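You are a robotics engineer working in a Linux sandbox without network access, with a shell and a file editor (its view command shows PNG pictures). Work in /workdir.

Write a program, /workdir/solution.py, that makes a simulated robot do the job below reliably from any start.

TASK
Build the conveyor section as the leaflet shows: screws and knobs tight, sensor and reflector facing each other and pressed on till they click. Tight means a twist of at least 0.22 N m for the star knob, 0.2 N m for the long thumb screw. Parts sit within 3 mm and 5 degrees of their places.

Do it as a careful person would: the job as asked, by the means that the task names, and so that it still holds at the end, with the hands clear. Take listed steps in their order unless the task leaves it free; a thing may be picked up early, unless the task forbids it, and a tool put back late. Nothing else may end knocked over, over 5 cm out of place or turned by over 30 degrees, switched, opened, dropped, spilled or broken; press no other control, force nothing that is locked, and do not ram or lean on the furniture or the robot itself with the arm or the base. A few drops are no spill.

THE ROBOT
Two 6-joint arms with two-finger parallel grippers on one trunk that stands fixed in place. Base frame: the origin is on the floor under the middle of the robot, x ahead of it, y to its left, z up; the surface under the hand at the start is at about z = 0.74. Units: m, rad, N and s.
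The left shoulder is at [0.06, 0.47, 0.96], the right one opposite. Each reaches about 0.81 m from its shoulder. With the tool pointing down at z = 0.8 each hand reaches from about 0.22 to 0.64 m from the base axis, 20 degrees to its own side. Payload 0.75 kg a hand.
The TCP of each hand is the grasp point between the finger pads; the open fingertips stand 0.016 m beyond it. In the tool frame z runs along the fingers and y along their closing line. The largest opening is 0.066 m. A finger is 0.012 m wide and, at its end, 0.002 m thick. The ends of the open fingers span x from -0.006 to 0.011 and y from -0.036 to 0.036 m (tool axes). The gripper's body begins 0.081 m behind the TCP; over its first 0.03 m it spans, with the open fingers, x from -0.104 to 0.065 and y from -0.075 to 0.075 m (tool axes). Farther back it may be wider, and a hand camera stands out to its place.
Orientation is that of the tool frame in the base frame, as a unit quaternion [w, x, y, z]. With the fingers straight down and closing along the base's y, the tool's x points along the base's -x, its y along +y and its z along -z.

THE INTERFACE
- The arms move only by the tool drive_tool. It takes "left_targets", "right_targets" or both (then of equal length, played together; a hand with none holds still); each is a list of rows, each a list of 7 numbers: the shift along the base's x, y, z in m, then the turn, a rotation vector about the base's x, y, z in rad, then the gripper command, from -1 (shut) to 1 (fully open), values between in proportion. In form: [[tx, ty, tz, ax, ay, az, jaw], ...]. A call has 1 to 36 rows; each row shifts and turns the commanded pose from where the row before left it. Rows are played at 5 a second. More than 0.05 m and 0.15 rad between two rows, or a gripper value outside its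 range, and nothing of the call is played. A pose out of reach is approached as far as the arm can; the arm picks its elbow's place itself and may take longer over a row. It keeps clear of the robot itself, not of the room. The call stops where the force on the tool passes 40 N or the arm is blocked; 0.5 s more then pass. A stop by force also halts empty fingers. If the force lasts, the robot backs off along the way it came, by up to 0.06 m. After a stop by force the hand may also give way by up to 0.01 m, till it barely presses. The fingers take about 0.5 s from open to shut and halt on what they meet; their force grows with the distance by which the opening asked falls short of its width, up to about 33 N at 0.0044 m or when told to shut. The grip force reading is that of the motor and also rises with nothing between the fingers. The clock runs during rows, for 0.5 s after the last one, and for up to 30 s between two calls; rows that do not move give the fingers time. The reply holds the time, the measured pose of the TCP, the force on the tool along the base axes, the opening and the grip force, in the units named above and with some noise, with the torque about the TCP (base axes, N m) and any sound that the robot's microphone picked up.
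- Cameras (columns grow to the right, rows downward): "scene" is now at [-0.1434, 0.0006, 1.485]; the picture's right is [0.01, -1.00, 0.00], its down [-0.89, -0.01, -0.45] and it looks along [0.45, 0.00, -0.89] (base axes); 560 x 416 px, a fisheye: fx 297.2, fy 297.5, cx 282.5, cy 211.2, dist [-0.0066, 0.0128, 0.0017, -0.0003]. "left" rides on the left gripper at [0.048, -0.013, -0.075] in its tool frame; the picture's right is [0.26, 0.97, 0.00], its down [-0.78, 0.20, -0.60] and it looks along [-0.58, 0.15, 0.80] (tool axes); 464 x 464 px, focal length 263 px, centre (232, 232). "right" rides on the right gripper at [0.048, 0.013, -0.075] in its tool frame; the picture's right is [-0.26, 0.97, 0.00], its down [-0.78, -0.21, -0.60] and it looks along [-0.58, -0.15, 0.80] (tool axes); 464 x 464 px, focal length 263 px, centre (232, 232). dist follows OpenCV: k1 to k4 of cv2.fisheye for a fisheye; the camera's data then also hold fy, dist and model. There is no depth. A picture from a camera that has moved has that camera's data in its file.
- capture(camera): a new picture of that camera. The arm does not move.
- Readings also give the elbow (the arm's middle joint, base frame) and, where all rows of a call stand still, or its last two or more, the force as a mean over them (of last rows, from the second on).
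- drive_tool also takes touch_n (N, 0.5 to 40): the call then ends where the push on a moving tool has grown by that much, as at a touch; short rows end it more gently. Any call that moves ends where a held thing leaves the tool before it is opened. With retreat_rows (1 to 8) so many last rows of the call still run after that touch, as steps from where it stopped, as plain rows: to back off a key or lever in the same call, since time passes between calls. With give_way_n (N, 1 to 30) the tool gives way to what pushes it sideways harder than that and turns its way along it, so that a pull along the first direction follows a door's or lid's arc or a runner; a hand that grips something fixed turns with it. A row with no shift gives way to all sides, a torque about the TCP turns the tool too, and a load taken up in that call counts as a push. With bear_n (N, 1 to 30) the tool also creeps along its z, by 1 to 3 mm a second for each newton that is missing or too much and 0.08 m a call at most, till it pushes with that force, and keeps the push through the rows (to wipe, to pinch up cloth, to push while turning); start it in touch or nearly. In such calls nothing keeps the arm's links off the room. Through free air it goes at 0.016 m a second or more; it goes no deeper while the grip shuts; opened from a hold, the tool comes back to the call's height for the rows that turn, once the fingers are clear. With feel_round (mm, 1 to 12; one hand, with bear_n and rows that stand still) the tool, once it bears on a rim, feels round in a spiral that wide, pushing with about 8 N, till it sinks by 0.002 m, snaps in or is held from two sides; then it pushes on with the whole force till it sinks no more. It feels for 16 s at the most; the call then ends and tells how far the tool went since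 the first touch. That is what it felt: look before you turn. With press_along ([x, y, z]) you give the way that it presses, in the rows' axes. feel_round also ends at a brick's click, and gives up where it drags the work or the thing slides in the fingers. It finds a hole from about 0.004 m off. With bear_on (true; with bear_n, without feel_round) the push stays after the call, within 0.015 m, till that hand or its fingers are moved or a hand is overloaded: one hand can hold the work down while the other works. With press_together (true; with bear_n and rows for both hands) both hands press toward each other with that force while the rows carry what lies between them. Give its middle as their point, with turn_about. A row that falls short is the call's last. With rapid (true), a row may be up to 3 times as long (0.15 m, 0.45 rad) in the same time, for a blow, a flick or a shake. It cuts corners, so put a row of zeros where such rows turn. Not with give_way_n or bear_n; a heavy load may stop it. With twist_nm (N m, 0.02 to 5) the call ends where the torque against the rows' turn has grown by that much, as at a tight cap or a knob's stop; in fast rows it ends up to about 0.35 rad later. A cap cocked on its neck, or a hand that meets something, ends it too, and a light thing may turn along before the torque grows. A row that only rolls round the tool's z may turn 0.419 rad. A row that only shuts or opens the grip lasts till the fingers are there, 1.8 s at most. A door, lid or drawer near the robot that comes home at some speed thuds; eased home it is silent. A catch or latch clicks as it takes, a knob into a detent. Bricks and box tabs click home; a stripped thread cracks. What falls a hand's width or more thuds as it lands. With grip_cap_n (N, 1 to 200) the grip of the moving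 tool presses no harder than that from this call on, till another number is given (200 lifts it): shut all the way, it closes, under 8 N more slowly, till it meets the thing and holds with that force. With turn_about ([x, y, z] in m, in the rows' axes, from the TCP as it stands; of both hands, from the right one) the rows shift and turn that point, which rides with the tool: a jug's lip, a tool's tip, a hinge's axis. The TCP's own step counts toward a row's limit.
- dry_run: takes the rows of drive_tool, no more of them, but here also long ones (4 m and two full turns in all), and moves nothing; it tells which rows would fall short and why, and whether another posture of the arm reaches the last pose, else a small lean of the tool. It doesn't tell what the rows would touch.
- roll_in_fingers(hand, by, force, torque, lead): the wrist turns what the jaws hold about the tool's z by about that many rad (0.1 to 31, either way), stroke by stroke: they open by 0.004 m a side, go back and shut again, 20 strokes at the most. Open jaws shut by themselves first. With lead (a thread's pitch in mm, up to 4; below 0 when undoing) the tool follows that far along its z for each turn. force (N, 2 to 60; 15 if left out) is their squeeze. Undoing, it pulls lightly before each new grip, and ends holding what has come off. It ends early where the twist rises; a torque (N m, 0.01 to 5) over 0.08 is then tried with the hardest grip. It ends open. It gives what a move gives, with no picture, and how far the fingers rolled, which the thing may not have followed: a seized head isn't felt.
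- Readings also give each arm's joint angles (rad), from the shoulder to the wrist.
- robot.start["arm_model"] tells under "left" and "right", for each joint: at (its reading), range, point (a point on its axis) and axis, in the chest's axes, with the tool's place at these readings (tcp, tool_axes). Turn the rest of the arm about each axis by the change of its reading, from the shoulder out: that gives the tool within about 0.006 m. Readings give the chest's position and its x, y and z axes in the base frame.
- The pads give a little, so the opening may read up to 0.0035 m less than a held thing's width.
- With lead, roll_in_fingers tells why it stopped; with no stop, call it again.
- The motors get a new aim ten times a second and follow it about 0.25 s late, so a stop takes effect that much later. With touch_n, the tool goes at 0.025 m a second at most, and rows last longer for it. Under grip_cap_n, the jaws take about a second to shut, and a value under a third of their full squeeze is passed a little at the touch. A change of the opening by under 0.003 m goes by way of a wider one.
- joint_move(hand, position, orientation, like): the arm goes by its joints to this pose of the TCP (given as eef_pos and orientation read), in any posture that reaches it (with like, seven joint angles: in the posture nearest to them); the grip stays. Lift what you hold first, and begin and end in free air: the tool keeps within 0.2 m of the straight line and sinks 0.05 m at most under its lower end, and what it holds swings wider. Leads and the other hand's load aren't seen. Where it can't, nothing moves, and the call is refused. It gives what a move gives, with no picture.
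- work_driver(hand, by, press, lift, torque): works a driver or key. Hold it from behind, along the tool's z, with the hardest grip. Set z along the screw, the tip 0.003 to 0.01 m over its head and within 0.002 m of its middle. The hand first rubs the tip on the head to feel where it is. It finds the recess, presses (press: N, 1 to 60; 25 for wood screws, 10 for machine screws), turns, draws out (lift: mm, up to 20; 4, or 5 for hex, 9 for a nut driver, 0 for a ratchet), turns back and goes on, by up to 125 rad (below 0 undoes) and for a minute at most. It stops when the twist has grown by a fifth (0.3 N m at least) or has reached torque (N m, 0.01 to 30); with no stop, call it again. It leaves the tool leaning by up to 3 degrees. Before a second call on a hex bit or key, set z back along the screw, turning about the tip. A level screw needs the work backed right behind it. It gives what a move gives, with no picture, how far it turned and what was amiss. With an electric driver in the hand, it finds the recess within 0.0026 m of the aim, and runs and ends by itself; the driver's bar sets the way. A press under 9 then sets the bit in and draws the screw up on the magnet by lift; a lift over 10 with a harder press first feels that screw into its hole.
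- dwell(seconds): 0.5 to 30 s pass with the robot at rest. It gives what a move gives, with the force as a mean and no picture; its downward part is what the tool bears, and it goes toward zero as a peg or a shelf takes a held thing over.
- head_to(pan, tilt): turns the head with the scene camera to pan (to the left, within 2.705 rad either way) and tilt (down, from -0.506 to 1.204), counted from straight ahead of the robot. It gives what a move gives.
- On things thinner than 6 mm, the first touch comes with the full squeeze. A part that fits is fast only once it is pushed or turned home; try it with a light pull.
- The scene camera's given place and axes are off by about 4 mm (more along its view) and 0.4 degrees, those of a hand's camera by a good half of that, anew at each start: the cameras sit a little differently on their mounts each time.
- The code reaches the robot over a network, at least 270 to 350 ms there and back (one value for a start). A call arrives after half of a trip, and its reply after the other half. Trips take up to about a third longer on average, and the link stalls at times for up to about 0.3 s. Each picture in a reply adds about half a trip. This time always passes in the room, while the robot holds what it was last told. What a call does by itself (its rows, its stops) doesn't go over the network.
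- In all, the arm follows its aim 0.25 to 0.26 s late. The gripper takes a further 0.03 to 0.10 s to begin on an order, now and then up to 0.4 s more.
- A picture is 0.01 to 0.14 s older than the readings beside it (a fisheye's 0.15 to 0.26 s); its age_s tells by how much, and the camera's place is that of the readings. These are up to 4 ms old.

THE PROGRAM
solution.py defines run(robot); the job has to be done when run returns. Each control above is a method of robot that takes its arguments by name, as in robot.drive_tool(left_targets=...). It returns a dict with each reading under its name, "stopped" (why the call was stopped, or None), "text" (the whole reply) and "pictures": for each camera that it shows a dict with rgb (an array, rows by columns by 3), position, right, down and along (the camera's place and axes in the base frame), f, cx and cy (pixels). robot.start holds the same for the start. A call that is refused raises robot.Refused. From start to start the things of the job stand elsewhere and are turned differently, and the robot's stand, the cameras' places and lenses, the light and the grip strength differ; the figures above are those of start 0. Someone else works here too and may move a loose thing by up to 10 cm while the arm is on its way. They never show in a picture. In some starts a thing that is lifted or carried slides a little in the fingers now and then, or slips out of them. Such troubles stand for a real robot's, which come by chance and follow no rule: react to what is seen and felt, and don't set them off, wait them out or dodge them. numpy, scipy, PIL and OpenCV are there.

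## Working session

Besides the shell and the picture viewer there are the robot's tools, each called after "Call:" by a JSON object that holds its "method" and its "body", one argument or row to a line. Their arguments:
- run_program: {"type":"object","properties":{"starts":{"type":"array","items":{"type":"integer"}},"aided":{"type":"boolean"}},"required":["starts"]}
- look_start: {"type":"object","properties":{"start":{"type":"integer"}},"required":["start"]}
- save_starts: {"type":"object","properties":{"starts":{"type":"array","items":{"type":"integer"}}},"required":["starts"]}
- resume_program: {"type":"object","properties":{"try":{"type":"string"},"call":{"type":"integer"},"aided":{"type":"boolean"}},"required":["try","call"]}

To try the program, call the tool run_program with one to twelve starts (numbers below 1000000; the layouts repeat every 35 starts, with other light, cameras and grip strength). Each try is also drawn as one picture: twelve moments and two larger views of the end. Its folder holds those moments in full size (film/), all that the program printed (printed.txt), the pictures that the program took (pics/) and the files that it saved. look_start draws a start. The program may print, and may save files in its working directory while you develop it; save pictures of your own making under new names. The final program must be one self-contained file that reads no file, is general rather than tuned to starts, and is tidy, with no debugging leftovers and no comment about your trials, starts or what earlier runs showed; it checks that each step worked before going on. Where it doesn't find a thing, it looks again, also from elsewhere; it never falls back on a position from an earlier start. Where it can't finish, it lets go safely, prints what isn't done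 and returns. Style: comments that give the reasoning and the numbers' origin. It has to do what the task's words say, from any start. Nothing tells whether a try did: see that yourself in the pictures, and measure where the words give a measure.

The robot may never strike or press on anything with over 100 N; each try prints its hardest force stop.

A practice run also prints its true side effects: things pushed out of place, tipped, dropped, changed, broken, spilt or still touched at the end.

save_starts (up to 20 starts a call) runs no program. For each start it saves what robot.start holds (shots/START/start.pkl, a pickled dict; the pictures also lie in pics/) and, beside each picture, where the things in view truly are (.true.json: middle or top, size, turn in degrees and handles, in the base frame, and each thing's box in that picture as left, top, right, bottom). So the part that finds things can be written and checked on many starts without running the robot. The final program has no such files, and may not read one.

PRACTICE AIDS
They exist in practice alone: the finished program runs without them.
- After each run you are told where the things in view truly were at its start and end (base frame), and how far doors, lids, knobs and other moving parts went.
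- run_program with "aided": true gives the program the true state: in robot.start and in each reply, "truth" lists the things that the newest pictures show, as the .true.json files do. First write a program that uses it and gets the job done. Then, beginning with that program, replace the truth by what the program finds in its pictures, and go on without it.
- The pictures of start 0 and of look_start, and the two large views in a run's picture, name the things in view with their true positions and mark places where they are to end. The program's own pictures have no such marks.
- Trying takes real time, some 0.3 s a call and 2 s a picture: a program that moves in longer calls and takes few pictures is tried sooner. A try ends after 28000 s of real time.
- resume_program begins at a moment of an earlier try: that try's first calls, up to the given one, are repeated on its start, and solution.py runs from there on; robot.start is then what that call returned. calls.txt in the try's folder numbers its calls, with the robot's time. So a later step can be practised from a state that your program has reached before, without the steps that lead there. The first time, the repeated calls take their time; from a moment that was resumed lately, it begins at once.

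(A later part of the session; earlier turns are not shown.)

```bash
cd /workdir && cat src/p8_job.py
```

```text
# ---------------------------------------------------------------- the job

# seat: the part's pose on the frame, as in the leaflet. entry: how far above it the part first meets its hole's rim.
Place = namedtuple("Place", "name kind seat entry")
# head: how high it is gripped. travel: from the thread's first turn till it is home. twist: what the task asks.
Thread = namedtuple("Thread", "head width travel twist")
THREADS = {SCREW: Thread(0.064, 0.025, 0.0076, 0.2), KNOB: Thread(0.0195, 0.035, 0.0085, 0.22)}
PITCH = 1.25 * MM  # both threads are M8
STROKE = 2.85  # the wrist turns from minus to plus this angle
UPRIGHT_REACH = 0.582
STIFFNESS = 80  # of the joints, in N m per rad
RAIL_TOP = WALL_TOP + 22


def leaflet_places(far):
    """All places in the leaflet's order. far is the sign of the frame's y on the side away from the robot."""
    across = rot(EZ * 90 * DEG)
    sides = ((far, "far"), (-far, "near"))
    places = [Place(f"roller {k + 1}", ROLLER, at(x, 0, AXLE_Z, across), 0.0143) for k, x in enumerate(SLOTS[::far])]
    places += [Place("end stop", STOP, at(HOLE_X, 0, PLATE_TOP), 0)]
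    places += [Place(f"{name} thumb screw", SCREW, at(HOLE_X, m * HOLE_Y, PLATE_TOP), 0.008) for m, name in sides]
    places += [Place(f"{name} rail", RAIL, at(STUD, m * WALL_Y, WALL_TOP), 0.034) for m, name in sides]
    places += [Place(f"{name} star knob", KNOB, at(STUD, m * WALL_Y, STUD_TOP - 1.5), 0.0015) for m, name in sides]
    eyes = {-1: Place("light sensor", SENSOR, at(SENSOR_PIN, -WALL_Y, RAIL_TOP, across), 0.012),
            1: Place("reflector", REFLECTOR, at(SENSOR_PIN, WALL_Y, RAIL_TOP, across.T), 0.012)}
    return places + [eyes[m] for m, _ in sides]


def dragged(F, site, step):
    """The frame's poses while a point of it is drawn by step over the table. It turns about its centre of
    friction, 20 mm toward the end plate, like a body whose feet are 0.15 m from there (fitted to trial pulls)."""
    poses = [F]
    for _ in range(5):
        centre = carry(F, (0.02, 0, 0))
        n = np.cross(EZ, carry(F, site) - centre)
        slide = step / 5 - n * (n @ step / 5) / (0.15 ** 2 + n @ n)
        F = shifted(swivelled(F, centre, EZ * (n @ slide) / 0.15 ** 2), slide)
        poses.append(F)
    return poses


def drag_force(poses, grasp):
    """The frame begins to slide at 15 to 19 N."""
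    return 15 * unit((poses[-1] @ grasp - poses[0] @ grasp)[:3, 3])


class Job(Hands):
    def __init__(self, robot):
        super().__init__(Rig(robot))
        self.places, self.fitted, self.tight = [], {}, set()  # fitted and tight go by the places' names
        self.stalls = dict.fromkeys(SIGN, 0)  # how often each arm has failed to move the frame

    # -- step 1: the frame

    def awkwardness(self, F, owners):
        """What a pose of the frame costs in handovers, and how far the screws and knobs are beyond an upright hand."""
        points = carry(F, [place.seat[:3, 3] for place in self.places])[:, :2]
        reach = np.array([np.linalg.norm(points - arm.shoulder[:2], axis=1) for arm in self.arms])
        own = reach[owners, np.arange(len(points))]
        turned = np.array([place.kind in (SCREW, KNOB) for place in self.places])
        limits = np.array([UPRIGHT_REACH if place.kind is KNOB else 0.68 for place in self.places])
        return ramp(own - limits, -0.03, 0).sum(), reach.min(0)[turned].max() - UPRIGHT_REACH

    def plan_pull(self):
        """The pull that brings the screws and studs within reach of an upright hand with the least ado:
        (arm, grasp, the frame's poses on the way, the loose parts that have to go first)."""
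        F = self.rig.frame
        loose = [t for t in self.things if t.seat is None]
        fixed = GRID[self.blocked() | cells_under((t.shape, t.T) for t in loose if not t.kind.grasps)][::3]
        fixed = fixed[(np.abs(fixed - F[:2, 3]) < (0.4, 0.45)).all(1)]
        fixed = fixed[(np.abs((fixed - F[:2, 3]) @ F[:2, :2]) > FRAME.bounds[1][:2] + 0.008).any(1)]
        skins = [(t, carry(t.T, t.shape.skin)[:, :2]) for t in loose if t.kind.grasps]

        def touches(poses, points, margin):
            return any((np.abs((points - T[:2, 3]) @ T[:2, :2]) < FRAME.bounds[1][:2] + margin).all(1).any() for T in poses)

        owners = self.owners()
        wall = -WALL_Y * np.sign(F[0, 1])
        options = []
        for u, dx, dy in product((-123, -73, -23, 27, 77, 108), np.arange(-0.24, 0.03, 0.01), np.arange(-0.18, 0.181, 0.012)):
            site = np.array([u, wall, 35]) * MM  # the pads are below the slots
            poses = dragged(F, site, np.array([dx, dy, 0]))
            handovers, beyond = self.awkwardness(poses[-1], owners)
            askew = abs(wrap(2 * heading(poses[-1]) + math.pi)) / 2
            options.append((handovers + 200 * max(beyond + 0.012, 0) + 10 * (beyond > -0.005) + 8 * math.hypot(dx, dy) + 6 * askew, site, poses))
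        best = (np.inf,)
        for cost, site, poses in sorted(options, key=lambda o: o[0]):
            if cost > best[0]:
                break
            if touches(poses[1:], fixed, 0.007):
                continue
            in_way = [t for t, points in skins if touches(poses[1:], points, 0.008)
                      or touches(poses[-1:], points, 0.075 if t.kind is RAIL else 0.015)]  # room for the hand
            cost += sum(1.5 + 4 * (t.kind is ROLLER) for t in in_way) + 1.5 * touches(poses[-1:], fixed, 0.018)
            for arm, yaw, lean in product(self.arms, (0, 180), range(-42, 43, 7)) if cost < best[0] else ():
                R = rot(EZ * yaw * DEG) @ DOWN @ rot(EY * lean * DEG)
                grasp = pose(R, site - R @ PAD)
                strains = [strain(arm, raised(T @ grasp, up)) for T in (F, poses[-1]) for up in (0, 0.04)]
                if None in strains:
                    continue
                J = forward(arm.shoulder, inverse(arm.shoulder, F @ grasp))[1][:3]
                lead = norm(J @ J.T @ drag_force(poses, grasp)) / STIFFNESS  # at 60 mm the arm counts as blocked
                total = cost + 0.5 * max(strains) + 25 * lead + 200 * max(lead - 0.04, 0) + 3 * self.stalls[arm.side]
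                solids = [(t.shape, t.T) for t in self.things if t not in in_way] + [(FRAME, F)]
                if total < best[0] and hand_clearance(F @ grasp, 0.04, solids) > 0.002:
                    best = (total, arm, grasp, poses, in_way)
                    say("   lead %.0f" % (lead / MM), arm.side, "%.1f" % total)
        if len(best) == 1 or self.awkwardness(best[3][-1], owners)[1] > self.awkwardness(F, owners)[1] - 0.003:
            raise Trouble("there is no room to bring the frame within reach")
        say("pull", "%.1f" % best[0], best[1].side, best[2][:3, 3], F[:2, 3], "to", best[3][-1][:2, 3], "%.0f" % (heading(best[3][-1]) / DEG), self.awkwardness(best[3][-1], owners), [t.name for t in best[4]])
        return best[1:]

    def owners(self):
        """For each place, the index of the arm on whose side its part lies. Rails can go to either side."""
        owners = []
        for place in self.places:
            ys = [t.centre[1] for t in self.things if t.kind is place.kind]
            owners.append(int(np.mean(ys) < 0) if ys and place.kind is not RAIL else 0)
        return owners

    def pull(self, arm, grasp, poses):
        self.use(arm)
        arm.set_jaws(0.04)
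        self.go(arm, raised(poses[0] @ grasp, 0.045))
        seen = self.sight_frame(self.look(arm))
        if seen is None:
            raise Trouble("the frame is no longer where it was")
        arm.settle(raised(seen @ grasp, 0.045), 0.002)
        stopped = arm.move(seen @ grasp, 0.06)
        if stopped or abs(arm.grip(0) - 0.021) > 0.005:
            raise Trouble("the fingers did not get hold of the frame's wall")
        arm.grip_width = arm.width()
        # The soft joints have to be aimed ahead to bring up the force, and further if the frame still falls short.
        force = drag_force(poses, grasp)
        stops = [inverse(arm.shoulder, T @ grasp) for T in poses]
        aims = stops[:1] + [q + force @ forward(arm.shoulder, q)[1][:3] / STIFFNESS for q in stops]
        for _ in range(2):
            path = [a + (b - a) * s for a, b in zip(aims, aims[1:]) for s in np.arange(1, 5) / 4]
            stopped = arm.follow(path + path[-1:], free=False)
            short = gap(poses[-1] @ grasp, arm.tool())[:3] @ unit(force)
            say("  pulled", stopped, mmdeg(gap(arm.tool(), poses[-1] @ grasp)), arm.reading("wrist_force"))
            self.stalls[arm.side] += bool(stopped)
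            if stopped or short < 0.008:
                break
            aims = [aims[-1], inverse(arm.shoulder, shifted(forward(arm.shoulder, aims[-1])[0], short * unit(force)))]
        reached = min(poses, key=lambda T: norm(gap(arm.tool(), T @ grasp)[:3]))
        self.rig.frame_moved(0.009, 0.05, shifted(reached, gap(arm.tool(), reached @ grasp)[:3] * (1, 1, 0)))
        self.let_go(arm, 0.05 * EZ)
        self.check_frame()
        say("  frame", self.rig.frame[:2, 3], "%.1f" % (heading(self.rig.frame) / DEG), self.awkwardness(self.rig.frame, self.owners()))

    def bring_frame_near(self):
        """Screws and knobs can only be turned by an upright hand, which does not reach as far as the frame stands."""
        for _ in range(5):
            if self.awkwardness(self.rig.frame, self.owners())[1] < 0:
                return
            arm, grasp, poses, in_way = self.plan_pull()
            for thing in sorted(in_way, key=lambda t: t.centre[0]):
                self.inspect(thing)
                goal = poses[-1] @ next(p.seat for p in self.places if p.kind is thing.kind)
                places = self.free_places(thing, swept(poses, 0.02))
                # It goes where the hand that will fit it reaches with ease, or else the hand that is nearest.
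                if not any(self.shift(thing, [(cost + 3 * max(abs(norm(T[:2, 3] - hand.shoulder[:2]) - 0.39) - 0.09, 0)
                                               + 0.3 * norm(T[:2, 3] - thing.centre[:2]), T) for cost, T in places])
                           for hand in (self.nearest_arm(goal[:3, 3]), self.nearest_arm(thing.centre))):
                    raise Trouble(f"no place was found to put the {thing.name} out of the way")
            self.pull(arm, grasp, poses)
        raise Trouble("the frame could not be brought within reach")

    # -- steps 2 to 7: what all parts have in common

    def align(self, arm, seat, rise):
        """Holds the part over its seat, seeing both in one picture. Gives the tool's pose for the part when seated."""
        goal, checked = None, False
        for _ in range(4):
            if goal is None:
                self.go(arm, raised(self.rig.frame @ seat @ inv(arm.held), rise + 0.004))
            seen = self.sight_frame(self.see_held(arm))
            if seen is None and not checked:
                self.rig.frame_moved(0.006, 0.02)
                self.go(arm, viewpoint(arm, self.rig.frame[:3, 3], 0.3))
                if self.sight_frame(self.see_held(arm)) is None:
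                    raise Trouble("the frame is no longer where it was")
                goal, checked = None, True
                continue
            seen = self.rig.frame if seen is None else seen
            last, goal = goal, seen @ seat @ inv(arm.held)
            say("  align", mmdeg(gap(seen @ seat, arm.tool() @ arm.held)), "lean %.0f" % (angle_between(goal[:3, 2], -EZ) / DEG))
            arm.settle(raised(goal, rise + 0.002 * (last is None)), 0.7 * MM, 2)
            if last is not None and norm(gap(goal, last)[:3]) < 1.2 * MM:
                break
        if goal is None:
            raise Trouble("the frame could not be made out")
        return goal

    def landings(self, arm, goal, entry, count, within=np.inf):
        """Sets the held part down on its rim again and again, and yields the tool's offset from the goal each time.
        The joints stick, so it lands a millimetre or so off its aim and cannot be slid. The readings tell where it
        landed, and the next aim is the likeliest spot that is left. Only landings within a distance
        of their aim are yielded; that distance grows by a tenth each time."""
        steps = np.arange(-4, 4.1, 0.25) * MM
        spots = np.stack(np.meshgrid(steps, steps), -1).reshape(-1, 2)
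        odds, bias = np.exp(-0.5 * (spots ** 2).sum(1) / (1.2 * MM) ** 2), np.zeros(2)
        for k in range(count):
            aim = spots[np.argmax(odds)]
            target = shifted(goal, np.r_[aim + bias, entry])
            stopped = arm.follow([inverse(arm.shoulder, raised(target, z * MM)) for z in (4, 4, 2, 0, -2.5, -5, -6.5)], free=False)
            if stopped or not arm.holds():
                raise Trouble(f"the {arm.thing.name} could not be set down ({stopped or 'it slipped'})")
            error = gap(arm.tool(), goal)[:3]
            say("   peck", k, aim / MM, mmdeg(gap(arm.tool(), goal)))
            bias += 0.4 * (aim - error[:2])
            if norm(aim - error[:2]) < within * (1 + 0.1 * k):
                yield error
                odds *= 1 - 0.85 * np.exp(-0.5 * ((spots - error[:2]) ** 2).sum(1) / (0.7 * MM) ** 2)

    def insert(self, arm, seat, entry):
        """Gets the held part into its holes and down on its seat. Gives the tool's pose there."""
        for _ in range(3):
            goal = self.align(arm, seat, entry + 0.003)
            for error in self.landings(arm, goal, entry, 10):
                if error[2] < entry - 0.0027:
                    goal = shifted(goal, error * (1, 1, 0))
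                    arm.move(raised(goal, -0.003), 0.03, free=False)
                    say("  down", mmdeg(gap(arm.tool(), goal)), arm.reading("wrist_force"))
                    if gap(arm.tool(), goal)[2] < 0.003 and arm.holds():
                        return goal
                    break
            arm.move(raised(goal, entry + 0.006), 0.04, free=False)
            arm.reset_aim()
            self.rig.frame_moved(0.0015, 0.005)
        raise Trouble(f"the {arm.thing.name} would not go into its place")

    def see_seated(self, arm, thing, seat, distances=(0, 0.2, 0.25)):
        """Measures a released part against the frame in one picture; gives its pose on the frame.
        A distance of 0 is the look from where the hand is."""
        thing.seat = seat
        self.rig.frame_moved(0.001, 0.003)
        for distance in distances:
            view = self.look_at(thing.kind, self.rig.frame @ seat, distance, arm) if distance else self.look(arm)
            seen = self.sight_frame(view)
            thing.T = (self.rig.frame if seen is None else seen) @ seat
            found = max((fit(view, thing.shape, T, spread((2.5, 2.5, 1), (0.5, 0.5, 4) if thing.kind is STOP else (2, 2, 4)))
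                         for T in spins(thing.T, EZ, thing.kind.lobes)), key=lambda f: f.score)
            self.rig.note("seated " + thing.name, view, found, thing)
            if seen is None:
                self.check_frame()
            elif found.score > 0.5 * arm.keenness:
                return seat @ inv(thing.T) @ found.T
        self.lose(thing)

    def fit_part(self, place):
        goal = self.rig.frame @ place.seat
        spare = sorted(self.spare_parts(place.kind), key=lambda t: norm(t.centre - goal[:3, 3]))[:2]
        # A roller for a slot that its hand cannot reach is passed on by way of a nearer slot.
        earlier = [self.fitted[p.name] for p in self.places[:self.places.index(place)] if p.kind is place.kind is ROLLER]
        relays = earlier * (self.nearest_arm(spare[0].centre) is not self.nearest_arm(goal[:3, 3]))
        thing = next((t for t in spare + relays if self.plan(self.station(t), self.station(t, goal), place.kind is KNOB, 5)), spare[0])
        self.fitted = {name: t for name, t in self.fitted.items() if t is not thing}
        arm = self.fetch(thing, place.seat, upright=place.kind is KNOB)
        seat = inv(self.rig.frame) @ self.best_goal(arm, self.rig.frame @ place.seat)
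        {STOP: self.lay_stop, SCREW: self.stand_screw, KNOB: self.start_knob,
         SENSOR: self.press_on, REFLECTOR: self.press_on}.get(place.kind, self.drop_in)(arm, thing, seat, place.entry)
        self.fitted[place.name] = thing

    def spare_parts(self, kind):
        return [t for t in self.things if t.kind is kind and t not in self.fitted.values()]

    # -- and what is their own

    def drop_in(self, arm, thing, seat, entry):
        """Rollers and rails."""
        self.insert(arm, seat, entry)
        self.let_go(arm)
        self.see_seated(arm, thing, seat)

    def lay_stop(self, arm, thing, seat, entry):
        """Nothing guides the stop, and the screws need its holes over the threads."""
        goal = self.align(arm, seat, 0.004)
        next(self.landings(arm, goal, entry, 14, 0.6 * MM), None)
        self.let_go(arm)
        thing.seat = self.see_seated(arm, thing, seat, (0.18, 0.24, 0.21))
        off = max(norm((carry(thing.seat, hole) - carry(seat, hole))[:2]) for hole in np.outer((-1, 1), EY) * HOLE_Y * MM)
        say("  stop off %.1f" % (off / MM))
        thing.seat = flat(*thing.seat[:2, 3], heading(thing.seat), seat[2, 3])
        if off > 2.5 * MM:
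            raise Trouble(f"the end stop came to lie {off / MM:.1f} mm off its holes")

    def stand_screw(self, arm, thing, seat, entry):
        """The screw stands in the stop's hole until it is gripped anew from above."""
        hole = carry(self.fitted["end stop"].seat, (0, seat[1, 3], 0))
        seat = pose(seat[:3, :3], (hole + seat[:3, 3]) / 2)
        self.insert(arm, seat, entry)
        self.let_go(arm, -0.035 * arm.tool()[:3, 2])
        self.see_seated(arm, thing, seat)

    def start_knob(self, arm, thing, seat, entry):
        """The knob would fall off the stud, so it is held until a light pull shows that the thread has caught."""
        seat = min(spins(seat, EZ, range(0, 360, 4)),
                   key=lambda S: abs(inverse(arm.shoulder, self.rig.frame @ S @ inv(arm.held))[5] + STROKE - 0.1))
        for _ in range(2):
            goal = self.align(arm, seat, entry + 0.004)
            if norm(arm.held[:2, 3]) > 2.5 * MM:
                raise Trouble("the star knob has slid off the wrist's axis")
            for error in self.landings(arm, goal, entry, 8, 1.1 * MM):
                stopped = arm.roll(STROKE, twist_nm=0.3)
                say("   knob", stopped, mmdeg(gap(arm.tool(), goal))[:3], arm.held[:2, 3] / MM, self.rig.heard.strip())
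                if not arm.tug():
                    arm.grip(arm.grip_width + SPARE)
                    arm.thing, thing.seat = None, raised(seat, -PITCH)
                    return
                arm.roll(inverse(arm.shoulder, goal)[5])
        raise Trouble("the star knob's thread would not catch")

    def press_on(self, arm, thing, seat, entry):
        """The sensor and the reflector. They are never pulled at, since a light pull takes them off again."""
        self.rig.heard = ""
        goal = self.insert(arm, seat, entry)
        for depth in (6, 10, 15):
            if "snap" not in self.rig.heard:
                arm.follow([inverse(arm.shoulder, raised(goal, -depth * MM))] * 2, free=False)
        if "snap" not in self.rig.heard:
            raise Trouble(f"the {thing.name} did not click")
        self.let_go(arm)
        turn = gap(self.see_seated(arm, thing, seat), seat)[5]
        say("  eye", self.rig.heard.split(), "%.1f" % (turn / DEG))
        if "pop" in self.rig.heard.rpartition("snap")[2] or abs(turn) > 4 * DEG:
            raise Trouble(f"the {thing.name} is not fast and square on its pin")

    def straddle(self, arm, thing, thread):
        """Brings the open fingers round the head of a screw or knob, with the wrist turned back for a stroke."""
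        def upright():
            head = carry(self.rig.frame @ thing.seat, (0, 0, thread.head))
            return pose(rot(EZ * (arm.azimuth(head) + STROKE)) @ DOWN, head + EZ * PAD[2])

        off = gap(arm.tool(), upright())[:3]
        if norm(off[:2]) < 3 * MM and abs(off[2]) < 6 * MM:
            arm.grip(thread.width + SPARE)
            arm.roll(-STROKE)
        else:
            # Slipping fingers walk off sideways, and turning back there would sweep the frame along.
            if norm(off) < 0.025:
                arm.grip_width = OPEN
                self.let_go(arm, 0.03 * EZ)
            arm.set_jaws(thread.width + SPARE)
            self.go(arm, raised(upright(), 0.03))
            seen = self.see_seated(arm, thing, thing.seat)
            thing.seat = shifted(thing.seat, (carry(seen, (0, 0, thread.head)) - carry(thing.seat, (0, 0, thread.head))) * (0.5, 0.5, 0))
            arm.set_jaws(thread.width + SPARE)
            self.go(arm, raised(upright(), 0.03))
            arm.settle(raised(upright(), 0.03), 1.2 * MM, 2)
            if arm.move(upright(), 0.06):
                raise Trouble(f"the fingers met something on the way down to the {thing.name}")
        arm.settle(upright(), 1.5 * MM, 2)
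        say("   straddle", mmdeg(gap(arm.tool(), upright()))[:3], "was", off / MM)

    def tighten(self, place):
        """Turns a screw or knob stroke by stroke until the measured twist is over what the task asks."""
        thing, thread = self.fitted[place.name], THREADS[place.kind]
        arm = self.nearest_arm((self.rig.frame @ thing.seat)[:3, 3])
        self.use(arm)
        home, stopped, twists = place.seat[2, 3] - thread.travel, False, [0.0]
        wanted = thread.twist + 0.08  # the reading's noise is 0.025 N m
        for stroke in range(18):
            self.straddle(arm, thing, thread)
            reading, start = arm.grip(0), arm.joints()[5]
            if abs(reading + 0.0015 - thread.width) > 0.005:
                raise Trouble(f"the grip on the {thing.name} closed to {reading / MM:.0f} mm")
            gripped = arm.tool()
            if not stopped:
                # A stop comes a quarter of a second late, so the last turns are made slowly.
                step = 0.42 if thing.seat[2, 3] - home > 3 * MM else 0.12
                arm.follow([inverse(arm.shoulder, raised(gripped, -0.002))], free=False)
                stopped = arm.roll(min(STROKE, start + 35.5 * step), step, twist_nm=0.16)
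            say("%6.1f stroke" % self.rig.last["t"], stroke, "w %.1f" % (reading / MM), "turned %.2f" % (arm.joints()[5] - start), "%.2f" % arm.twist(), mmdeg(gap(arm.tool(), gripped))[:3], arm.reading("wrist_force"), stopped and stopped[:40], self.rig.heard.strip())
            if stopped and norm(gap(arm.tool(), gripped)[:2]) < 3 * MM:
                twists.append(arm.bear_round(wanted))
                stopped = twists[-1] > 0.14
            thing.seat = raised(thing.seat, -min(PITCH * (arm.joints()[5] - start) / (2 * math.pi), thing.seat[2, 3] - home))
            if twists[-1] >= wanted or sum(twist >= thread.twist for twist in twists) == 2:  # or the grip bears no more
                break
        arm.grip_width = thread.width + 0.01
        self.let_go(arm)
        if max(twists) < thread.twist:
            del self.fitted[place.name]
            thing.seat = pose(thing.seat[:3, :3], place.seat[:3, 3])
            raise Trouble(f"the {thing.name} turns without getting tight")
        say("  tight, left %.1f" % ((thing.seat[2, 3] - home) / MM))
        self.tight.add(place.name)
        self.see_seated(arm, thing, thing.seat)

    # -- the order of things

    def prepare(self):
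        for arm in self.arms:
            arm.reset_aim()
            self.park(arm)
        self.find_frame()
        from_head = self.rig.frame
        for arm in self.arms:
            self.calibrate(arm)
        self.head_fix = self.rig.frame @ inv(from_head)
        for thing in self.things:
            thing.T = self.head_fix @ thing.T
        self.places = leaflet_places(int(np.sign(self.rig.frame[0, 1])))
        self.seek(list(STOCK))

    def find_again(self, kinds):
        self.seek(kinds)
        if any(self.missing(kind) for kind in kinds):
            raise Trouble("it was not found")

    def next_step(self):
        """The first thing in the leaflet's order that is not done: (its name, a method, its arguments), or None.
        Both screws are stood in their holes before either is tightened, while the stop can still shift."""
        if not self.places:
            return "finding the parts", self.prepare, ()
        if lost := [kind for kind in STOCK if self.missing(kind) and kind is not BLOCK]:
            return f"looking for the {lost[0].name}", self.find_again, (lost,)
        self.fitted = {name: t for name, t in self.fitted.items() if t in self.things and t.seat is not None}
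        for place in self.places:
            for earlier in self.places[:self.places.index(place)]:
                waits = earlier.kind is place.kind is SCREW and place.name not in self.fitted
                if earlier.kind in (SCREW, KNOB) and earlier.name not in self.tight and not waits:
                    return f"tightening the {earlier.name}", self.tighten, (earlier,)
            if place.name not in self.fitted:
                if self.awkwardness(self.rig.frame, self.owners())[1] > 0.001:
                    return "bringing the frame near", self.bring_frame_near, ()
                return f"fitting the {place.name}", self.fit_part, (place,)
        return None

    def work(self):
        failures = {}
        while step := self.next_step():
            name, method, arguments = step
            checkpoint(self, name)
            try:
                method(*arguments)
            except Trouble as trouble:
                print(f"While {name}: {trouble}.")
                say("TROUBLE", name, trouble)
                failures[name] = failures.get(name, 0) + 1
                for _ in range(3):
                    try:
                        self.recover()
                        if "frame" in str(trouble) and self.places:
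                            self.check_frame()
                        break
                    except Trouble as further:
                        print(f"Then: {further}.")
                        say("TROUBLE then", further)
                if failures[name] == 4 or any(arm.thing for arm in self.arms):
                    break
        try:
            self.use(None)
        except Trouble as trouble:
            print(f"While drawing the arm back: {trouble}.")
        left = [p.name for p in self.places if p.name not in self.fitted or p.kind in (SCREW, KNOB) and p.name not in self.tight]
        print("The conveyor section is built." if self.places and not left else f"Not done: {', '.join(left) or 'anything'}.")


def run(robot):
    robot = Counted(robot)
    Job(robot).work()
```

```bash
cd /workdir && cat dev/dbg.py dev/modes.py dev/inject.py dev/ed.py dev/all.sh; ls dev runs | head -150
```

```text
# ======== development only
import pickle, os, time
np.set_printoptions(precision=2, suppress=True, linewidth=170)
LOGF=open('log.txt','w') if os.getcwd()!='/workdir' else None
def say(*a):
    s=' '.join(str(x) for x in a)
    if LOGF: LOGF.write(s+'\n'); LOGF.flush()
    else: print(s)
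def mmdeg(d): return np.round(np.r_[d[:3]*1000,np.degrees(d[3:])],1)
def draw(view,items,sc=2,blind=True):
    im=cv2.resize(np.ascontiguousarray(view.rgb[...,::-1]),None,fx=sc,fy=sc,interpolation=cv2.INTER_CUBIC)
    if blind:
        cs,_=cv2.findContours(cv2.resize(view.blind,None,fx=sc,fy=sc,interpolation=cv2.INTER_NEAREST),cv2.RETR_LIST,cv2.CHAIN_APPROX_SIMPLE); cv2.drawContours(im,cs,-1,(255,0,255),1)
    for (shape,T),col in zip(items,[(0,0,255),(0,255,0),(255,128,0),(0,255,255)]*9):
        for p in view.pixels(view.edges(shape,T)[0]): cv2.circle(im,tuple(np.round((p+0.5)*sc-0.5).astype(int).tolist()),1,col,-1)
    return im
def truth(rd,name): return [t for t in rd['truth'] if t['name']==name]
def keep(view,**kw):
    d=dict(rgb=view.rgb,T=view.T.copy(),focal=view.focal,centre=view.centre,fisheye=view.fisheye,blind=view.blind.copy(),**{k:getattr(view,k) for k in ('told_joints','side','width','tool') if hasattr(view,k)}); d.update(kw); return d
def unkeep(d):
    T=d['T']; v=View(dict(rgb=d['rgb'],f=d['focal'][0],fy=d['focal'][1],cx=d['centre'][0]+.5,cy=d['centre'][1]+.5,dist=d['fisheye'],right=T[:3,0],down=T[:3,1],along=T[:3,2],position=T[:3,3]))
    v.blind=d['blind'].copy()
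    for k in ('told_joints','side','width','tool'):
        if k in d: setattr(v,k,d[k])
    return v
SAVE=[]; NPIC=[0]
def note(self,what,view,found,thing):
    ref=self.frame if thing is None else thing.T; shape=FRAME if thing is None else thing.shape; NPIC[0]+=1
    say('%6.1f'%self.last['t'],'p%d'%NPIC[0],what,getattr(view,'side','scene'),'score %.2f n %d'%(found.score,found.count),None if found.T is None else mmdeg(gap(found.T,ref)))
    if LOGF:
        os.makedirs('v',exist_ok=True)
        cv2.imwrite('v/%03d.jpg'%NPIC[0],draw(view,[(shape,ref if found.T is None else found.T)]),[1,88])
        pickle.dump(keep(view,what=what,found=found.T,ref=ref,rgb=cv2.imencode('.png',view.rgb)[1],blind=cv2.imencode('.png',view.blind)[1],screens=[(SHAPES.index(s),T) for s,T in view.screens]),open('v/%03d.pkl'%NPIC[0],'wb'))
Rig.note=note
KINDS=[v for v in list(globals().values()) if isinstance(v,Kind)]; SHAPES=[FRAME]+[k.shape for k in KINDS]
def loadv(f):
    d=pickle.load(open(f,'rb')); d['rgb']=cv2.imdecode(d['rgb'],-1); d['blind']=cv2.imdecode(d['blind'],-1); v=unkeep(d); v.screens=[(SHAPES[i],T) for i,T in d['screens']]; return v,d
class Counted:
    def __init__(s,robot,n=0): s.r=robot; s.n=n; s.start=robot.start; s.Refused=robot.Refused
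    def __getattr__(s,name):
        def f(**kw):
            s.n+=1
            o=getattr(s.r,name)(**kw)
            if name!='capture':
                with open('replies.txt','a') as g: g.write('#%d %s %s\n%s\n'%(s.n,name,{k:(v if 'targets' not in k else len(v)) for k,v in kw.items()},o['text']))
            return o
        return f
class Pk(pickle.Pickler):
    def persistent_id(s,o):
        if isinstance(o,Counted): return ('robot',0)
        if isinstance(o,Kind): return ('kind',o.name)
        if isinstance(o,Shape) and any(o is x for x in SHAPES): return ('shape',[k.name for k in KINDS if k.shape is o][0] if o is not FRAME else 'frame')
        if isinstance(o,type) and o.__name__ in globals() and globals()[o.__name__] is o and o.__module__ not in('builtins',) and 'scipy' not in o.__module__ and 'functools' not in o.__module__: return ('class',o.__name__)
def checkpoint(job,tag=''):
    n=job.rig.robot.n
    with open('ck%d.pkl'%n,'wb') as f: Pk(f).dump(job)
    say('== checkpoint',n,tag,'t=%.0f'%job.rig.last['t'])
def restore(path,robot):
    class Up(pickle.Unpickler):
        def persistent_load(s,p):
            K={k.name:k for k in KINDS}
            return robot if p[0]=='robot' else K[p[1]] if p[0]=='kind' else globals()[p[1]] if p[0]=='class' else FRAME if p[1]=='frame' else K[p[1]].shape
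    return Up(open(path,'rb')).load()
NAMES={'short steel roller':ROLLER,'guide rail':RAIL,'end stop':STOP,'long thumb screw':SCREW,'star knob':KNOB,'light sensor':SENSOR,'reflector':REFLECTOR}
def truth_things(tr):
    out=[]
    for t in tr:
        if t['name'] in NAMES:
            k=NAMES[t['name']]; T=k.lying(*t['centre'][:2],t['yaw']*DEG)
            if k is ROLLER: T[2,3]=t['centre'][2]
            out.append(Thing(k,T))
    return out
START=int(os.getcwd().rpartition('start')[2]) if 'start' in os.getcwd() else -1
exec(MODES)
_lp=leaflet_places
def leaflet_places(far): return [p for p in _lp(far) if p.kind not in SKIP]
_ck=checkpoint
def checkpoint(job,tag=''):
    _ck(job,tag)
    if job.rig.last['t']>TMAX: raise SystemExit
_run=run
def run(robot):
    try: _run(robot)
    except SystemExit: print('time is up')
RNG=np.random.default_rng(START+1)
def drop_during(arm,action,share):
    """Runs action, letting the part fall at this share of its first rows."""
    play=arm.play
    def cut(rows,**o):
        arm.play=play; del arm.play
        k=int(share*len(rows)); jaw=float(np.clip(2*(arm.grip_width+0.012)/OPEN-1,-1,1))
        rows=rows[:k]+[r[:6]+[jaw] for r in rows[k:k+3]]
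        for i in range(0,len(rows),36): arm.rig.call('drive_tool',**{arm.side+'_targets':rows[i:i+36]})
        arm.jaw=jaw; arm.aim=arm.told_joints(); arm.grip_width=0.2
        say('INJECT',arm.thing.name,k,carry(arm.tool()@arm.held,arm.thing.shape.middle))
        raise Trouble(f"the {arm.thing.name} slipped out of the fingers")
    arm.play=cut
    action()
def sub(f,a,b,n=1):
    f='/workdir/src/'+f; s=open(f).read(); assert s.count(a)>=1,(f,a); open(f,'w').write(s.replace(a,b) if n==0 else s.replace(a,b,n))
def between(f,a,b,new):
    f='/workdir/src/'+f; s=open(f).read(); i=s.index(a); j=s.index(b,i+1) if b else len(s); open(f,'w').write(s[:i]+new+s[j:])
#!/bin/bash
cd /workdir; cat src/p*.py dev/dbg.py dev/o2.py > /tmp/o2.py; export OMP_NUM_THREADS=1; L=(${@:-$(seq 0 34)}); A=(); B=(); for i in ${!L[@]}; do if ((i%2)); then A+=(${L[$i]}); else B+=(${L[$i]}); fi; done
(timeout 570 python3 /tmp/o2.py ${A[@]} > /tmp/o2a.log 2>&1 &  timeout 570 python3 /tmp/o2.py ${B[@]} > /tmp/o2b.log 2>&1; wait); sort -n /tmp/o2a.log /tmp/o2b.log | cut -c1-230
dev:
all.sh
b1.py
b2.py
b3.py
b4.py
base.py
c1.pkl
c1.py
c2.py
c3.py
c4.py
c5.py
c6.pkl
c6.py
collect.py
crop.py
d1.py
d2.py
dbg.py
drops.py
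e1.py
e2.py
e3.py
e4.py
e5.py
e6.py
ed.py
eyes.pkl
f1.py
f2.pkl
f2.py
f3.pkl
f3.py
f4.py
f5.py
f6.py
f7.py
f8.py
fixa.pkl
fixb.pkl
g1.py
g2.py
g3.py
h1.py
inject.py
kin.py
kin0.py
m.png
modes.py
mon.sh
mont.py
norollers.py
o1.py
o2.py
o3.py
off.py
p1.py
plot.py
rep.py
s1.py
s10.py
s11.py
s2.py
s3.py
s4.py
s5.py
s6.py
s7.py
s8.py
s9.py
summ.py
summ2.py
t1.py
t2.py
t3.py
t4.py
t5.py
t6.py
t7.py
t9.py
vis0.py
x1.py
x2.py
x3.py
x4.py
x5.py
xl.py
y1.py

runs:
002_start1
004_start0
005_start0
006_start0
007_start0
007_start1
007_start3
007_start7
008_start0
008_start16
008_start3
009_start10
009_start5
010_start0
010_start12
010_start3
011_start0
012_start0
013_start0
014_start0
015_start0
016_start0
017_start0
018_start0
019_start0
020_start0
021_start0
022_start0
023_start36
023_start37
023_start42
023_start43
023_start44
023_start55
023_start57
023_start59
023_start62
023_start66
024_start10
024_start5
025_start10
025_start2
025_start5
025_start8
026_start10
026_start9
027_start3
027_start4
027_start9
028_start0
028_start1
028_start13
028_start15
028_start2
028_start6
028_start9
029_start15
030_start37
030_start38
```

```bash
cd /workdir && cat runs/031_start80/printed.txt | head -30; grep -n "checkpoint\|TROUBLE\|stop off\|seated\|peck\|down\|plan\|align" runs/031_start80/log.txt | sed -n '/end stop/,$p' | cut -c1-150 | head -150
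```

```text
While bringing the frame near: the roller is no longer where it was.
While fitting the far thumb screw: the thumb screw is no longer where it was.
While fitting the far thumb screw: the thumb screw would not go into its place.
While fitting the far thumb screw: the thumb screw would not go into its place.
While fitting the far thumb screw: the thumb screw would not go into its place.
Not done: far thumb screw, near thumb screw, far rail, near rail, far star knob, near star knob, reflector, light sensor.
316:== checkpoint 454 fitting the end stop t=908
318:plan end stop right 0.02 0 24
326:  align [ 0.4  0.6 -7.7 -0.1 -0.3  0.3] lean 1
330:  align [-0.1  1.2 -5.6  0.2  0.2  0.2] lean 1
331:   peck 0 [0. 0.] [ 0.3  0.3 -0.8  0.1 -0.2  0. ]
333: 955.2 p142 seated end stop right score 0.76 n 218 [ 1.2  0.4 -0.4 -0.3  0.   0.3]
334:  stop off 1.3
335:== checkpoint 481 fitting the far thumb screw t=955
337:plan thumb screw right 3.73 -52 37
345:  align [  0.3  -1.3 -14.6  -0.4  -0.1   0.1] lean 52
349:  align [  1.5   1.2 -11.5   0.3  -0.5  -0.1] lean 52
350:   peck 0 [0. 0.] [ 0.9 -0.3  7.  -0.4 -0.6  0.3]
351:   peck 1 [-0.5  0. ] [ 0.4  0.3  6.9 -0.1 -0.3  0.2]
352:   peck 2 [-0.75 -0.25] [-0.4  0.3  6.8 -0.2 -0.4  0.2]
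353:   peck 3 [-0.5 -1. ] [-0.  -1.7  6.6 -0.1 -0.4  0.3]
354:   peck 4 [-1.25 -0.5 ] [-1.7  2.1  6.8 -0.1 -0.4  0.5]
355:   peck 5 [-1.25 -0.5 ] [-1.3 -2.3  6.4 -0.3 -0.5  0.2]
356:   peck 6 [-1.25 -0.5 ] [-0.1 -1.1  6.4 -0.1 -0.8  0.2]
357:   peck 7 [-1.5  -0.25] [-3.1  0.3  6.1 -0.5 -0.6  0.5]
358:   peck 8 [-1.25 -0.25] [-1.7 -0.8  6.1 -0.1 -0.5  0.1]
359:   peck 9 [0.25 1.5 ] [ 0.4  0.3  6.1 -0.4 -0.4  0.3]
363:  align [  6.4  -7.3 -18.5  -3.8  -5.3  -0.8] lean 59
367:  align [  0.4   0.  -11.5  -0.2  -0.   -0.3] lean 59
368:   peck 0 [0. 0.] [ 2.   0.4  7.5  0.2 -1.  -0. ]
369:   peck 1 [0. 0.] [-0.3  0.1  1.9 -0.2 -0.2  0.4]
370:  down [ 0.9  0.   0.1 -0.1 -0.1 -0. ] [-4.1 -5.1  2.7]
372:1036.0 p155 seated thumb screw right score 0.20 n 93 [ 0.8  0.3  0.1 -0.6  0.8 -0. ]
374:1041.8 p157 seated thumb screw right score 0.22 n 86 [-0.7  0.1  0.  -0.1  0.2 -0. ]
376:1043.8 p159 seated thumb screw right score 0.25 n 85 [-1.4  0.1  0.   0.9 -1.4  0. ]
379:TROUBLE fitting the far thumb screw the thumb screw is no longer where it was
380:== checkpoint 535 looking for the thumb screw t=1054
467:== checkpoint 609 fitting the far thumb screw t=1226
469:plan thumb screw right 5.89 -76 37
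483:  align [ -0.8   0.9 -14.1   0.5   0.4   0.1] lean 72
487:  align [ -1.6   0.  -12.3   0.1   0.2  -0.1] lean 72
488:   peck 0 [0. 0.] [ 1.2 -0.2  7.8  0.5 -0.3 -0.2]
489:   peck 1 [-0.25  0.  ] [-2.4  0.9  7.5  0.2  0.1  0.3]
490:   peck 2 [-0.25  0.  ] [ 1.8 -2.5  7.5  0.7 -0.  -0.1]
491:   peck 3 [-0.25  0.  ] [-0.8  0.2  7.6  0.1  0.1  0.3]
492:   peck 4 [ 0.   -0.75] [-0.1 -1.2  7.5  0.4 -0.2  0.1]
493:   peck 5 [0.25 0.75] [ 0.   2.6  7.6  0.1 -0.2  0.1]
494:   peck 6 [0.25 0.75] [ 1.3  0.4  7.6  0.4  0.  -0.1]
495:   peck 7 [0. 1.] [-1.1  2.4  7.5  0.  -0.2  0.3]
496:   peck 8 [0.   0.75] [-0.1  1.7  7.6  0.3 -0.6 -0.1]
497:   peck 9 [0.   0.25] [ 0.2 -1.2  7.5  0.2  0.   0.1]
501:  align [ -0.2   1.8 -16.1   0.3  -1.    0.1] lean 71
505:  align [ -0.1  -0.5 -12.5   0.2   0.2  -0.2] lean 71
506:   peck 0 [0. 0.] [0.4 0.4 7.8 0.4 0.  0.3]
507:   peck 1 [-0.5 -0.5] [ 1.5 -2.1  7.7  0.2  0.1 -0.1]
508:   peck 2 [-0.5 -0.5] [-1.4  0.8  7.7  0.2  0.2  0.1]
509:   peck 3 [-0.25 -0.75] [ 0.4 -0.8  7.5  0.1  0.1  0. ]
510:   peck 4 [-0.75 -0.5 ] [-0.7 -1.6  7.5  0.2  0.2  0.2]
511:   peck 5 [-0.75 -0.25] [-1.5 -0.4  7.6  0.1  0.1  0.3]
512:   peck 6 [0.   1.25] [ 0.7  2.6  7.5  0.2 -0.1  0.2]
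513:   peck 7 [1.5  0.25] [ 1.3 -1.5  7.4  0.1  0.3 -0.1]
514:   peck 8 [1.5  0.25] [1.8 2.8 7.6 0.1 0.2 0.5]
515:   peck 9 [1.5  0.25] [0.6 1.2 7.7 0.3 0.3 0.1]
519:  align [  1.3  -0.6 -13.6  -0.2  -0.4  -0.4] lean 71
523:  align [ -0.2   0.5 -12.6  -0.    0.    0.2] lean 71
524:   peck 0 [0. 0.] [ 0.1 -0.5  7.3  0.5  0.2 -0.2]
525:   peck 1 [-0.25  0.75] [-0.5  1.7  7.5  0.2  0.1  0.4]
526:   peck 2 [0.75 0.5 ] [ 2.1  0.4  7.5  0.2 -0.1 -0.1]
527:   peck 3 [-0.75  0.25] [-1.  -0.3  7.4  0.2  0.2 -0.1]
528:   peck 4 [0.5  0.75] [ 1.2  2.8  7.4  0.1 -0.5  0.3]
529:   peck 5 [0.5  0.75] [ 1.5  1.2  7.5  0.3 -0.2  0. ]
530:   peck 6 [0.25 0.5 ] [-0.1  0.   7.5  0.3 -0.3 -0.1]
531:   peck 7 [ 1. -1.] [ 0.5 -1.1  7.5  0.4 -0.2 -0. ]
532:   peck 8 [-1.25  0.75] [-1.4  1.2  7.6 -0.1  0.2  0.2]
533:   peck 9 [0.5 1. ] [0.1 0.6 7.5 0.4 0.1 0.1]
534:TROUBLE fitting the far thumb screw the thumb screw would not go into its place
538:  set down [ 1.   2.9 -3.6  7.8 -2.  -0.4]
539:== checkpoint 695 fitting the far thumb screw t=1387
541:plan thumb screw right 5.74 -76 37
549:  align [ -0.7   1.4 -12.4   0.9  -0.3   0.3] lean 72
553:  align [  0.6   0.7 -11.2   0.1  -0.1  -0. ] lean 72
554:   peck 0 [0. 0.] [ 0.7 -0.1  7.7  0.   0.1  0.2]
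555:   peck 1 [-0.75  0.  ] [-0.4  0.2  7.3 -0.2 -0.1 -0.1]
556:   peck 2 [-0.5 -1. ] [ 0.  -3.   7.5  0.1  0.2  0. ]
557:   peck 3 [-0.5 -1. ] [-0.5 -0.2  7.6 -0.   0.3  0.2]
558:   peck 4 [0.5  1.25] [-0.7  1.4  7.5 -0.2  0.1  0.3]
559:   peck 5 [ 0.25 -1.25] [ 1.4 -2.1  7.5 -0.2  0.4  0.1]
560:   peck 6 [1. 1.] [ 0.1  2.   7.6 -0.2  0.1  0.3]
561:   peck 7 [ 0.   -1.25] [ 1.  -1.6  7.3  0.1  0.2  0.1]
562:   peck 8 [1.25 0.75] [ 0.8  1.3  7.3 -0.1 -0.2  0.2]
563:   peck 9 [-0.75 -1.25] [-1.1 -1.8  7.5  0.2  0.3 -0. ]
567:  align [  0.8  -0.9 -14.2  -0.   -0.    0.1] lean 72
571:  align [ -0.2   0.8 -12.6   0.4   0.1  -0.1] lean 72
572:   peck 0 [0. 0.] [1.  0.5 7.8 0.  0.  0.2]
573:   peck 1 [-0.25 -0.25] [-0.7 -0.7  7.7  0.1  0.2  0.1]
574:   peck 2 [-0.25  0.5 ] [-1.5  0.2  7.6  0.1  0.1 -0. ]
575:   peck 3 [-0.25  0.75] [0.6 1.1 7.6 0.2 0.1 0.4]
576:   peck 4 [ 0.5  -0.75] [ 1.2 -1.2  7.8  0.2  0.1 -0. ]
577:   peck 5 [-0.25  0.25] [0.2 1.3 7.5 0.1 0.1 0.3]
578:   peck 6 [ 0.25 -0.5 ] [-0.1 -0.7  7.8  0.1  0.  -0.2]
579:   peck 7 [-0.75  1.  ] [-2.2  1.7  7.6  0.3  0.2  0.3]
580:   peck 8 [-0.75  0.75] [ 0.7 -0.9  7.7  0.6  0.1 -0. ]
581:   peck 9 [-0.75  0.75] [-0.2  2.   7.6 -0.  -0.1  0.2]
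585:  align [  0.6  -0.5 -14.1  -0.4   0.2  -0. ] lean 72
589:  align [ -0.6   0.9 -12.8   0.2  -0.1  -0. ] lean 72
590:   peck 0 [0. 0.] [ 0.6 -0.4  7.6  0.2 -0.2 -0.1]
591:   peck 1 [-0.5   0.25] [-0.8 -0.3  7.6 -0.1  0.1  0.1]
592:   peck 2 [0. 1.] [ 0.7  0.8  7.5  0.1 -0.   0.1]
593:   peck 3 [-0.75  1.  ] [-2.4  2.5  7.3  0.1  0.   0.2]
594:   peck 4 [-0.75  1.  ] [ 0.3  0.1  7.4  0.1  0.2 -0.3]
595:   peck 5 [-0.75  1.  ] [-1.   1.4  7.4 -0.   0.1  0.2]
596:   peck 6 [ 0.  -1.5] [ 1.  -2.3  7.5 -0.1  0.2 -0.2]
597:   peck 7 [-0.5 -1.5] [-0.7  0.3  7.4 -0.   0.3  0.3]
598:   peck 8 [-0.25 -1.5 ] [ 0.3 -0.5  7.6  0.   0.2  0.1]
599:   peck 9 [-0.75 -1.5 ] [-0.9 -2.   7.3 -0.   0.3 -0.2]
600:TROUBLE fitting the far thumb screw the thumb screw would not go into its place
604:  set down [ 0.   4.  -2.2  7.2 -1.2 -1.2]
605:== checkpoint 776 fitting the far thumb screw t=1529
607:plan thumb screw right 5.41 -76 37
615:  align [  0.6   0.8 -12.    0.4   0.1  -0.1] lean 73
619:  align [ -0.7   0.5 -13.3   0.1   0.3  -0. ] lean 73
620:   peck 0 [0. 0.] [ 1.8 -0.2  7.6  0.1 -0.1  0.3]
621:   peck 1 [0. 0.] [0.7 0.  7.6 0.2 0.  0. ]
622:   peck 2 [-0.75  0.  ] [-0.1 -0.3  7.6 -0.1 -0.  -0. ]
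623:   peck 3 [-0.75  0.75] [-0.6  1.7  7.4  0.1 -0.2  0.4]
624:   peck 4 [-1.25  0.  ] [-0.5 -1.5  7.5  0.3 -0.  -0.1]
625:   peck 5 [-1.25  0.25] [-2.   1.   7.5  0.1 -0.   0.2]
626:   peck 6 [-1.  0.] [-1.3 -0.6  7.4  0.3  0.1 -0. ]
627:   peck 7 [0.75 1.25] [ 2.   2.3  7.6  0.2 -0.3  0.4]
628:   peck 8 [0.5 1. ] [ 0.3  1.   7.5  0.2 -0.1 -0.1]
629:   peck 9 [ 0.75 -1.25] [ 0.8 -2.   7.6  0.   0.   0.1]
633:  align [ -1.2   0.8 -14.7   0.1   0.1   0. ] lean 73
637:  align [  0.   -0.6 -12.5  -0.1   0.1  -0.1] lean 73
638:   peck 0 [0. 0.] [-0.3 -0.1  7.6  0.2 -0.1  0.2]
639:   peck 1 [0.75 0.5 ] [ 2.4  0.5  7.5  0.5 -0.2  0.2]
640:   peck 2 [0.5  0.75] [ 0.6  0.9  7.6  0.4 -0.  -0.1]
641:   peck 3 [ 0.75 -0.75] [ 1.8 -1.7  7.6  0.5  0.2 -0.2]
642:   peck 4 [ 0.5  -0.75] [-0.8  0.4  7.4  0.2  0.2  0.1]
643:   peck 5 [ 0.75 -0.75] [ 0.1 -0.5  7.6  0.5  0.1  0.1]
644:   peck 6 [-1.   -1.25] [-1.4 -0.9  7.4  0.1  0.1  0. ]
645:   peck 7 [ 1.25 -0.25] [ 2.1 -0.3  7.5  0.1  0.   0. ]
646:   peck 8 [ 0.25 -1.5 ] [ 1.  -2.3  7.6  0.2  0.1  0. ]
647:   peck 9 [-0.5  1.5] [-0.3  2.6  7.6  0.2 -0.1  0.1]
651:  align [ -0.6   0.4 -14.1  -0.2  -0.1  -0.2] lean 73
655:  align [  0.5  -0.3 -12.8   0.   -0.2   0. ] lean 73
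656:   peck 0 [0. 0.] [ 1.5  0.6  7.9  0.4 -0.1 -0.1]
657:   peck 1 [-0.25  0.  ] [-0.7  0.2  7.8  0.2 -0.1 -0. ]
658:   peck 2 [ 0.25 -0.75] [ 0.9 -1.4  7.8  0.3 -0.1 -0.2]
659:   peck 3 [ 0.25 -0.25] [0.6 0.7 7.7 0.3 0.1 0.1]
660:   peck 4 [-0.5 -1. ] [-1.  -2.1  7.7  0.5  0.4 -0.1]
661:   peck 5 [-0.25 -0.75] [-1.4 -0.9  7.7  0.1  0.1  0.3]
662:   peck 6 [ 0.25 -0.5 ] [ 2.2  0.1  7.6  0.1 -0.4 -0.1]
663:   peck 7 [ 0.25 -0.5 ] [ 0.2  0.1  7.6  0.   0.1 -0.2]
664:   peck 8 [-0.5  1.5] [-1.4  4.9  7.6  0.5 -0.   0.4]
665:   peck 9 [-0.5  1.5] [-1.1  1.1  7.6  0.2  0.4 -0.4]
666:TROUBLE fitting the far thumb screw the thumb screw would not go into its place
```

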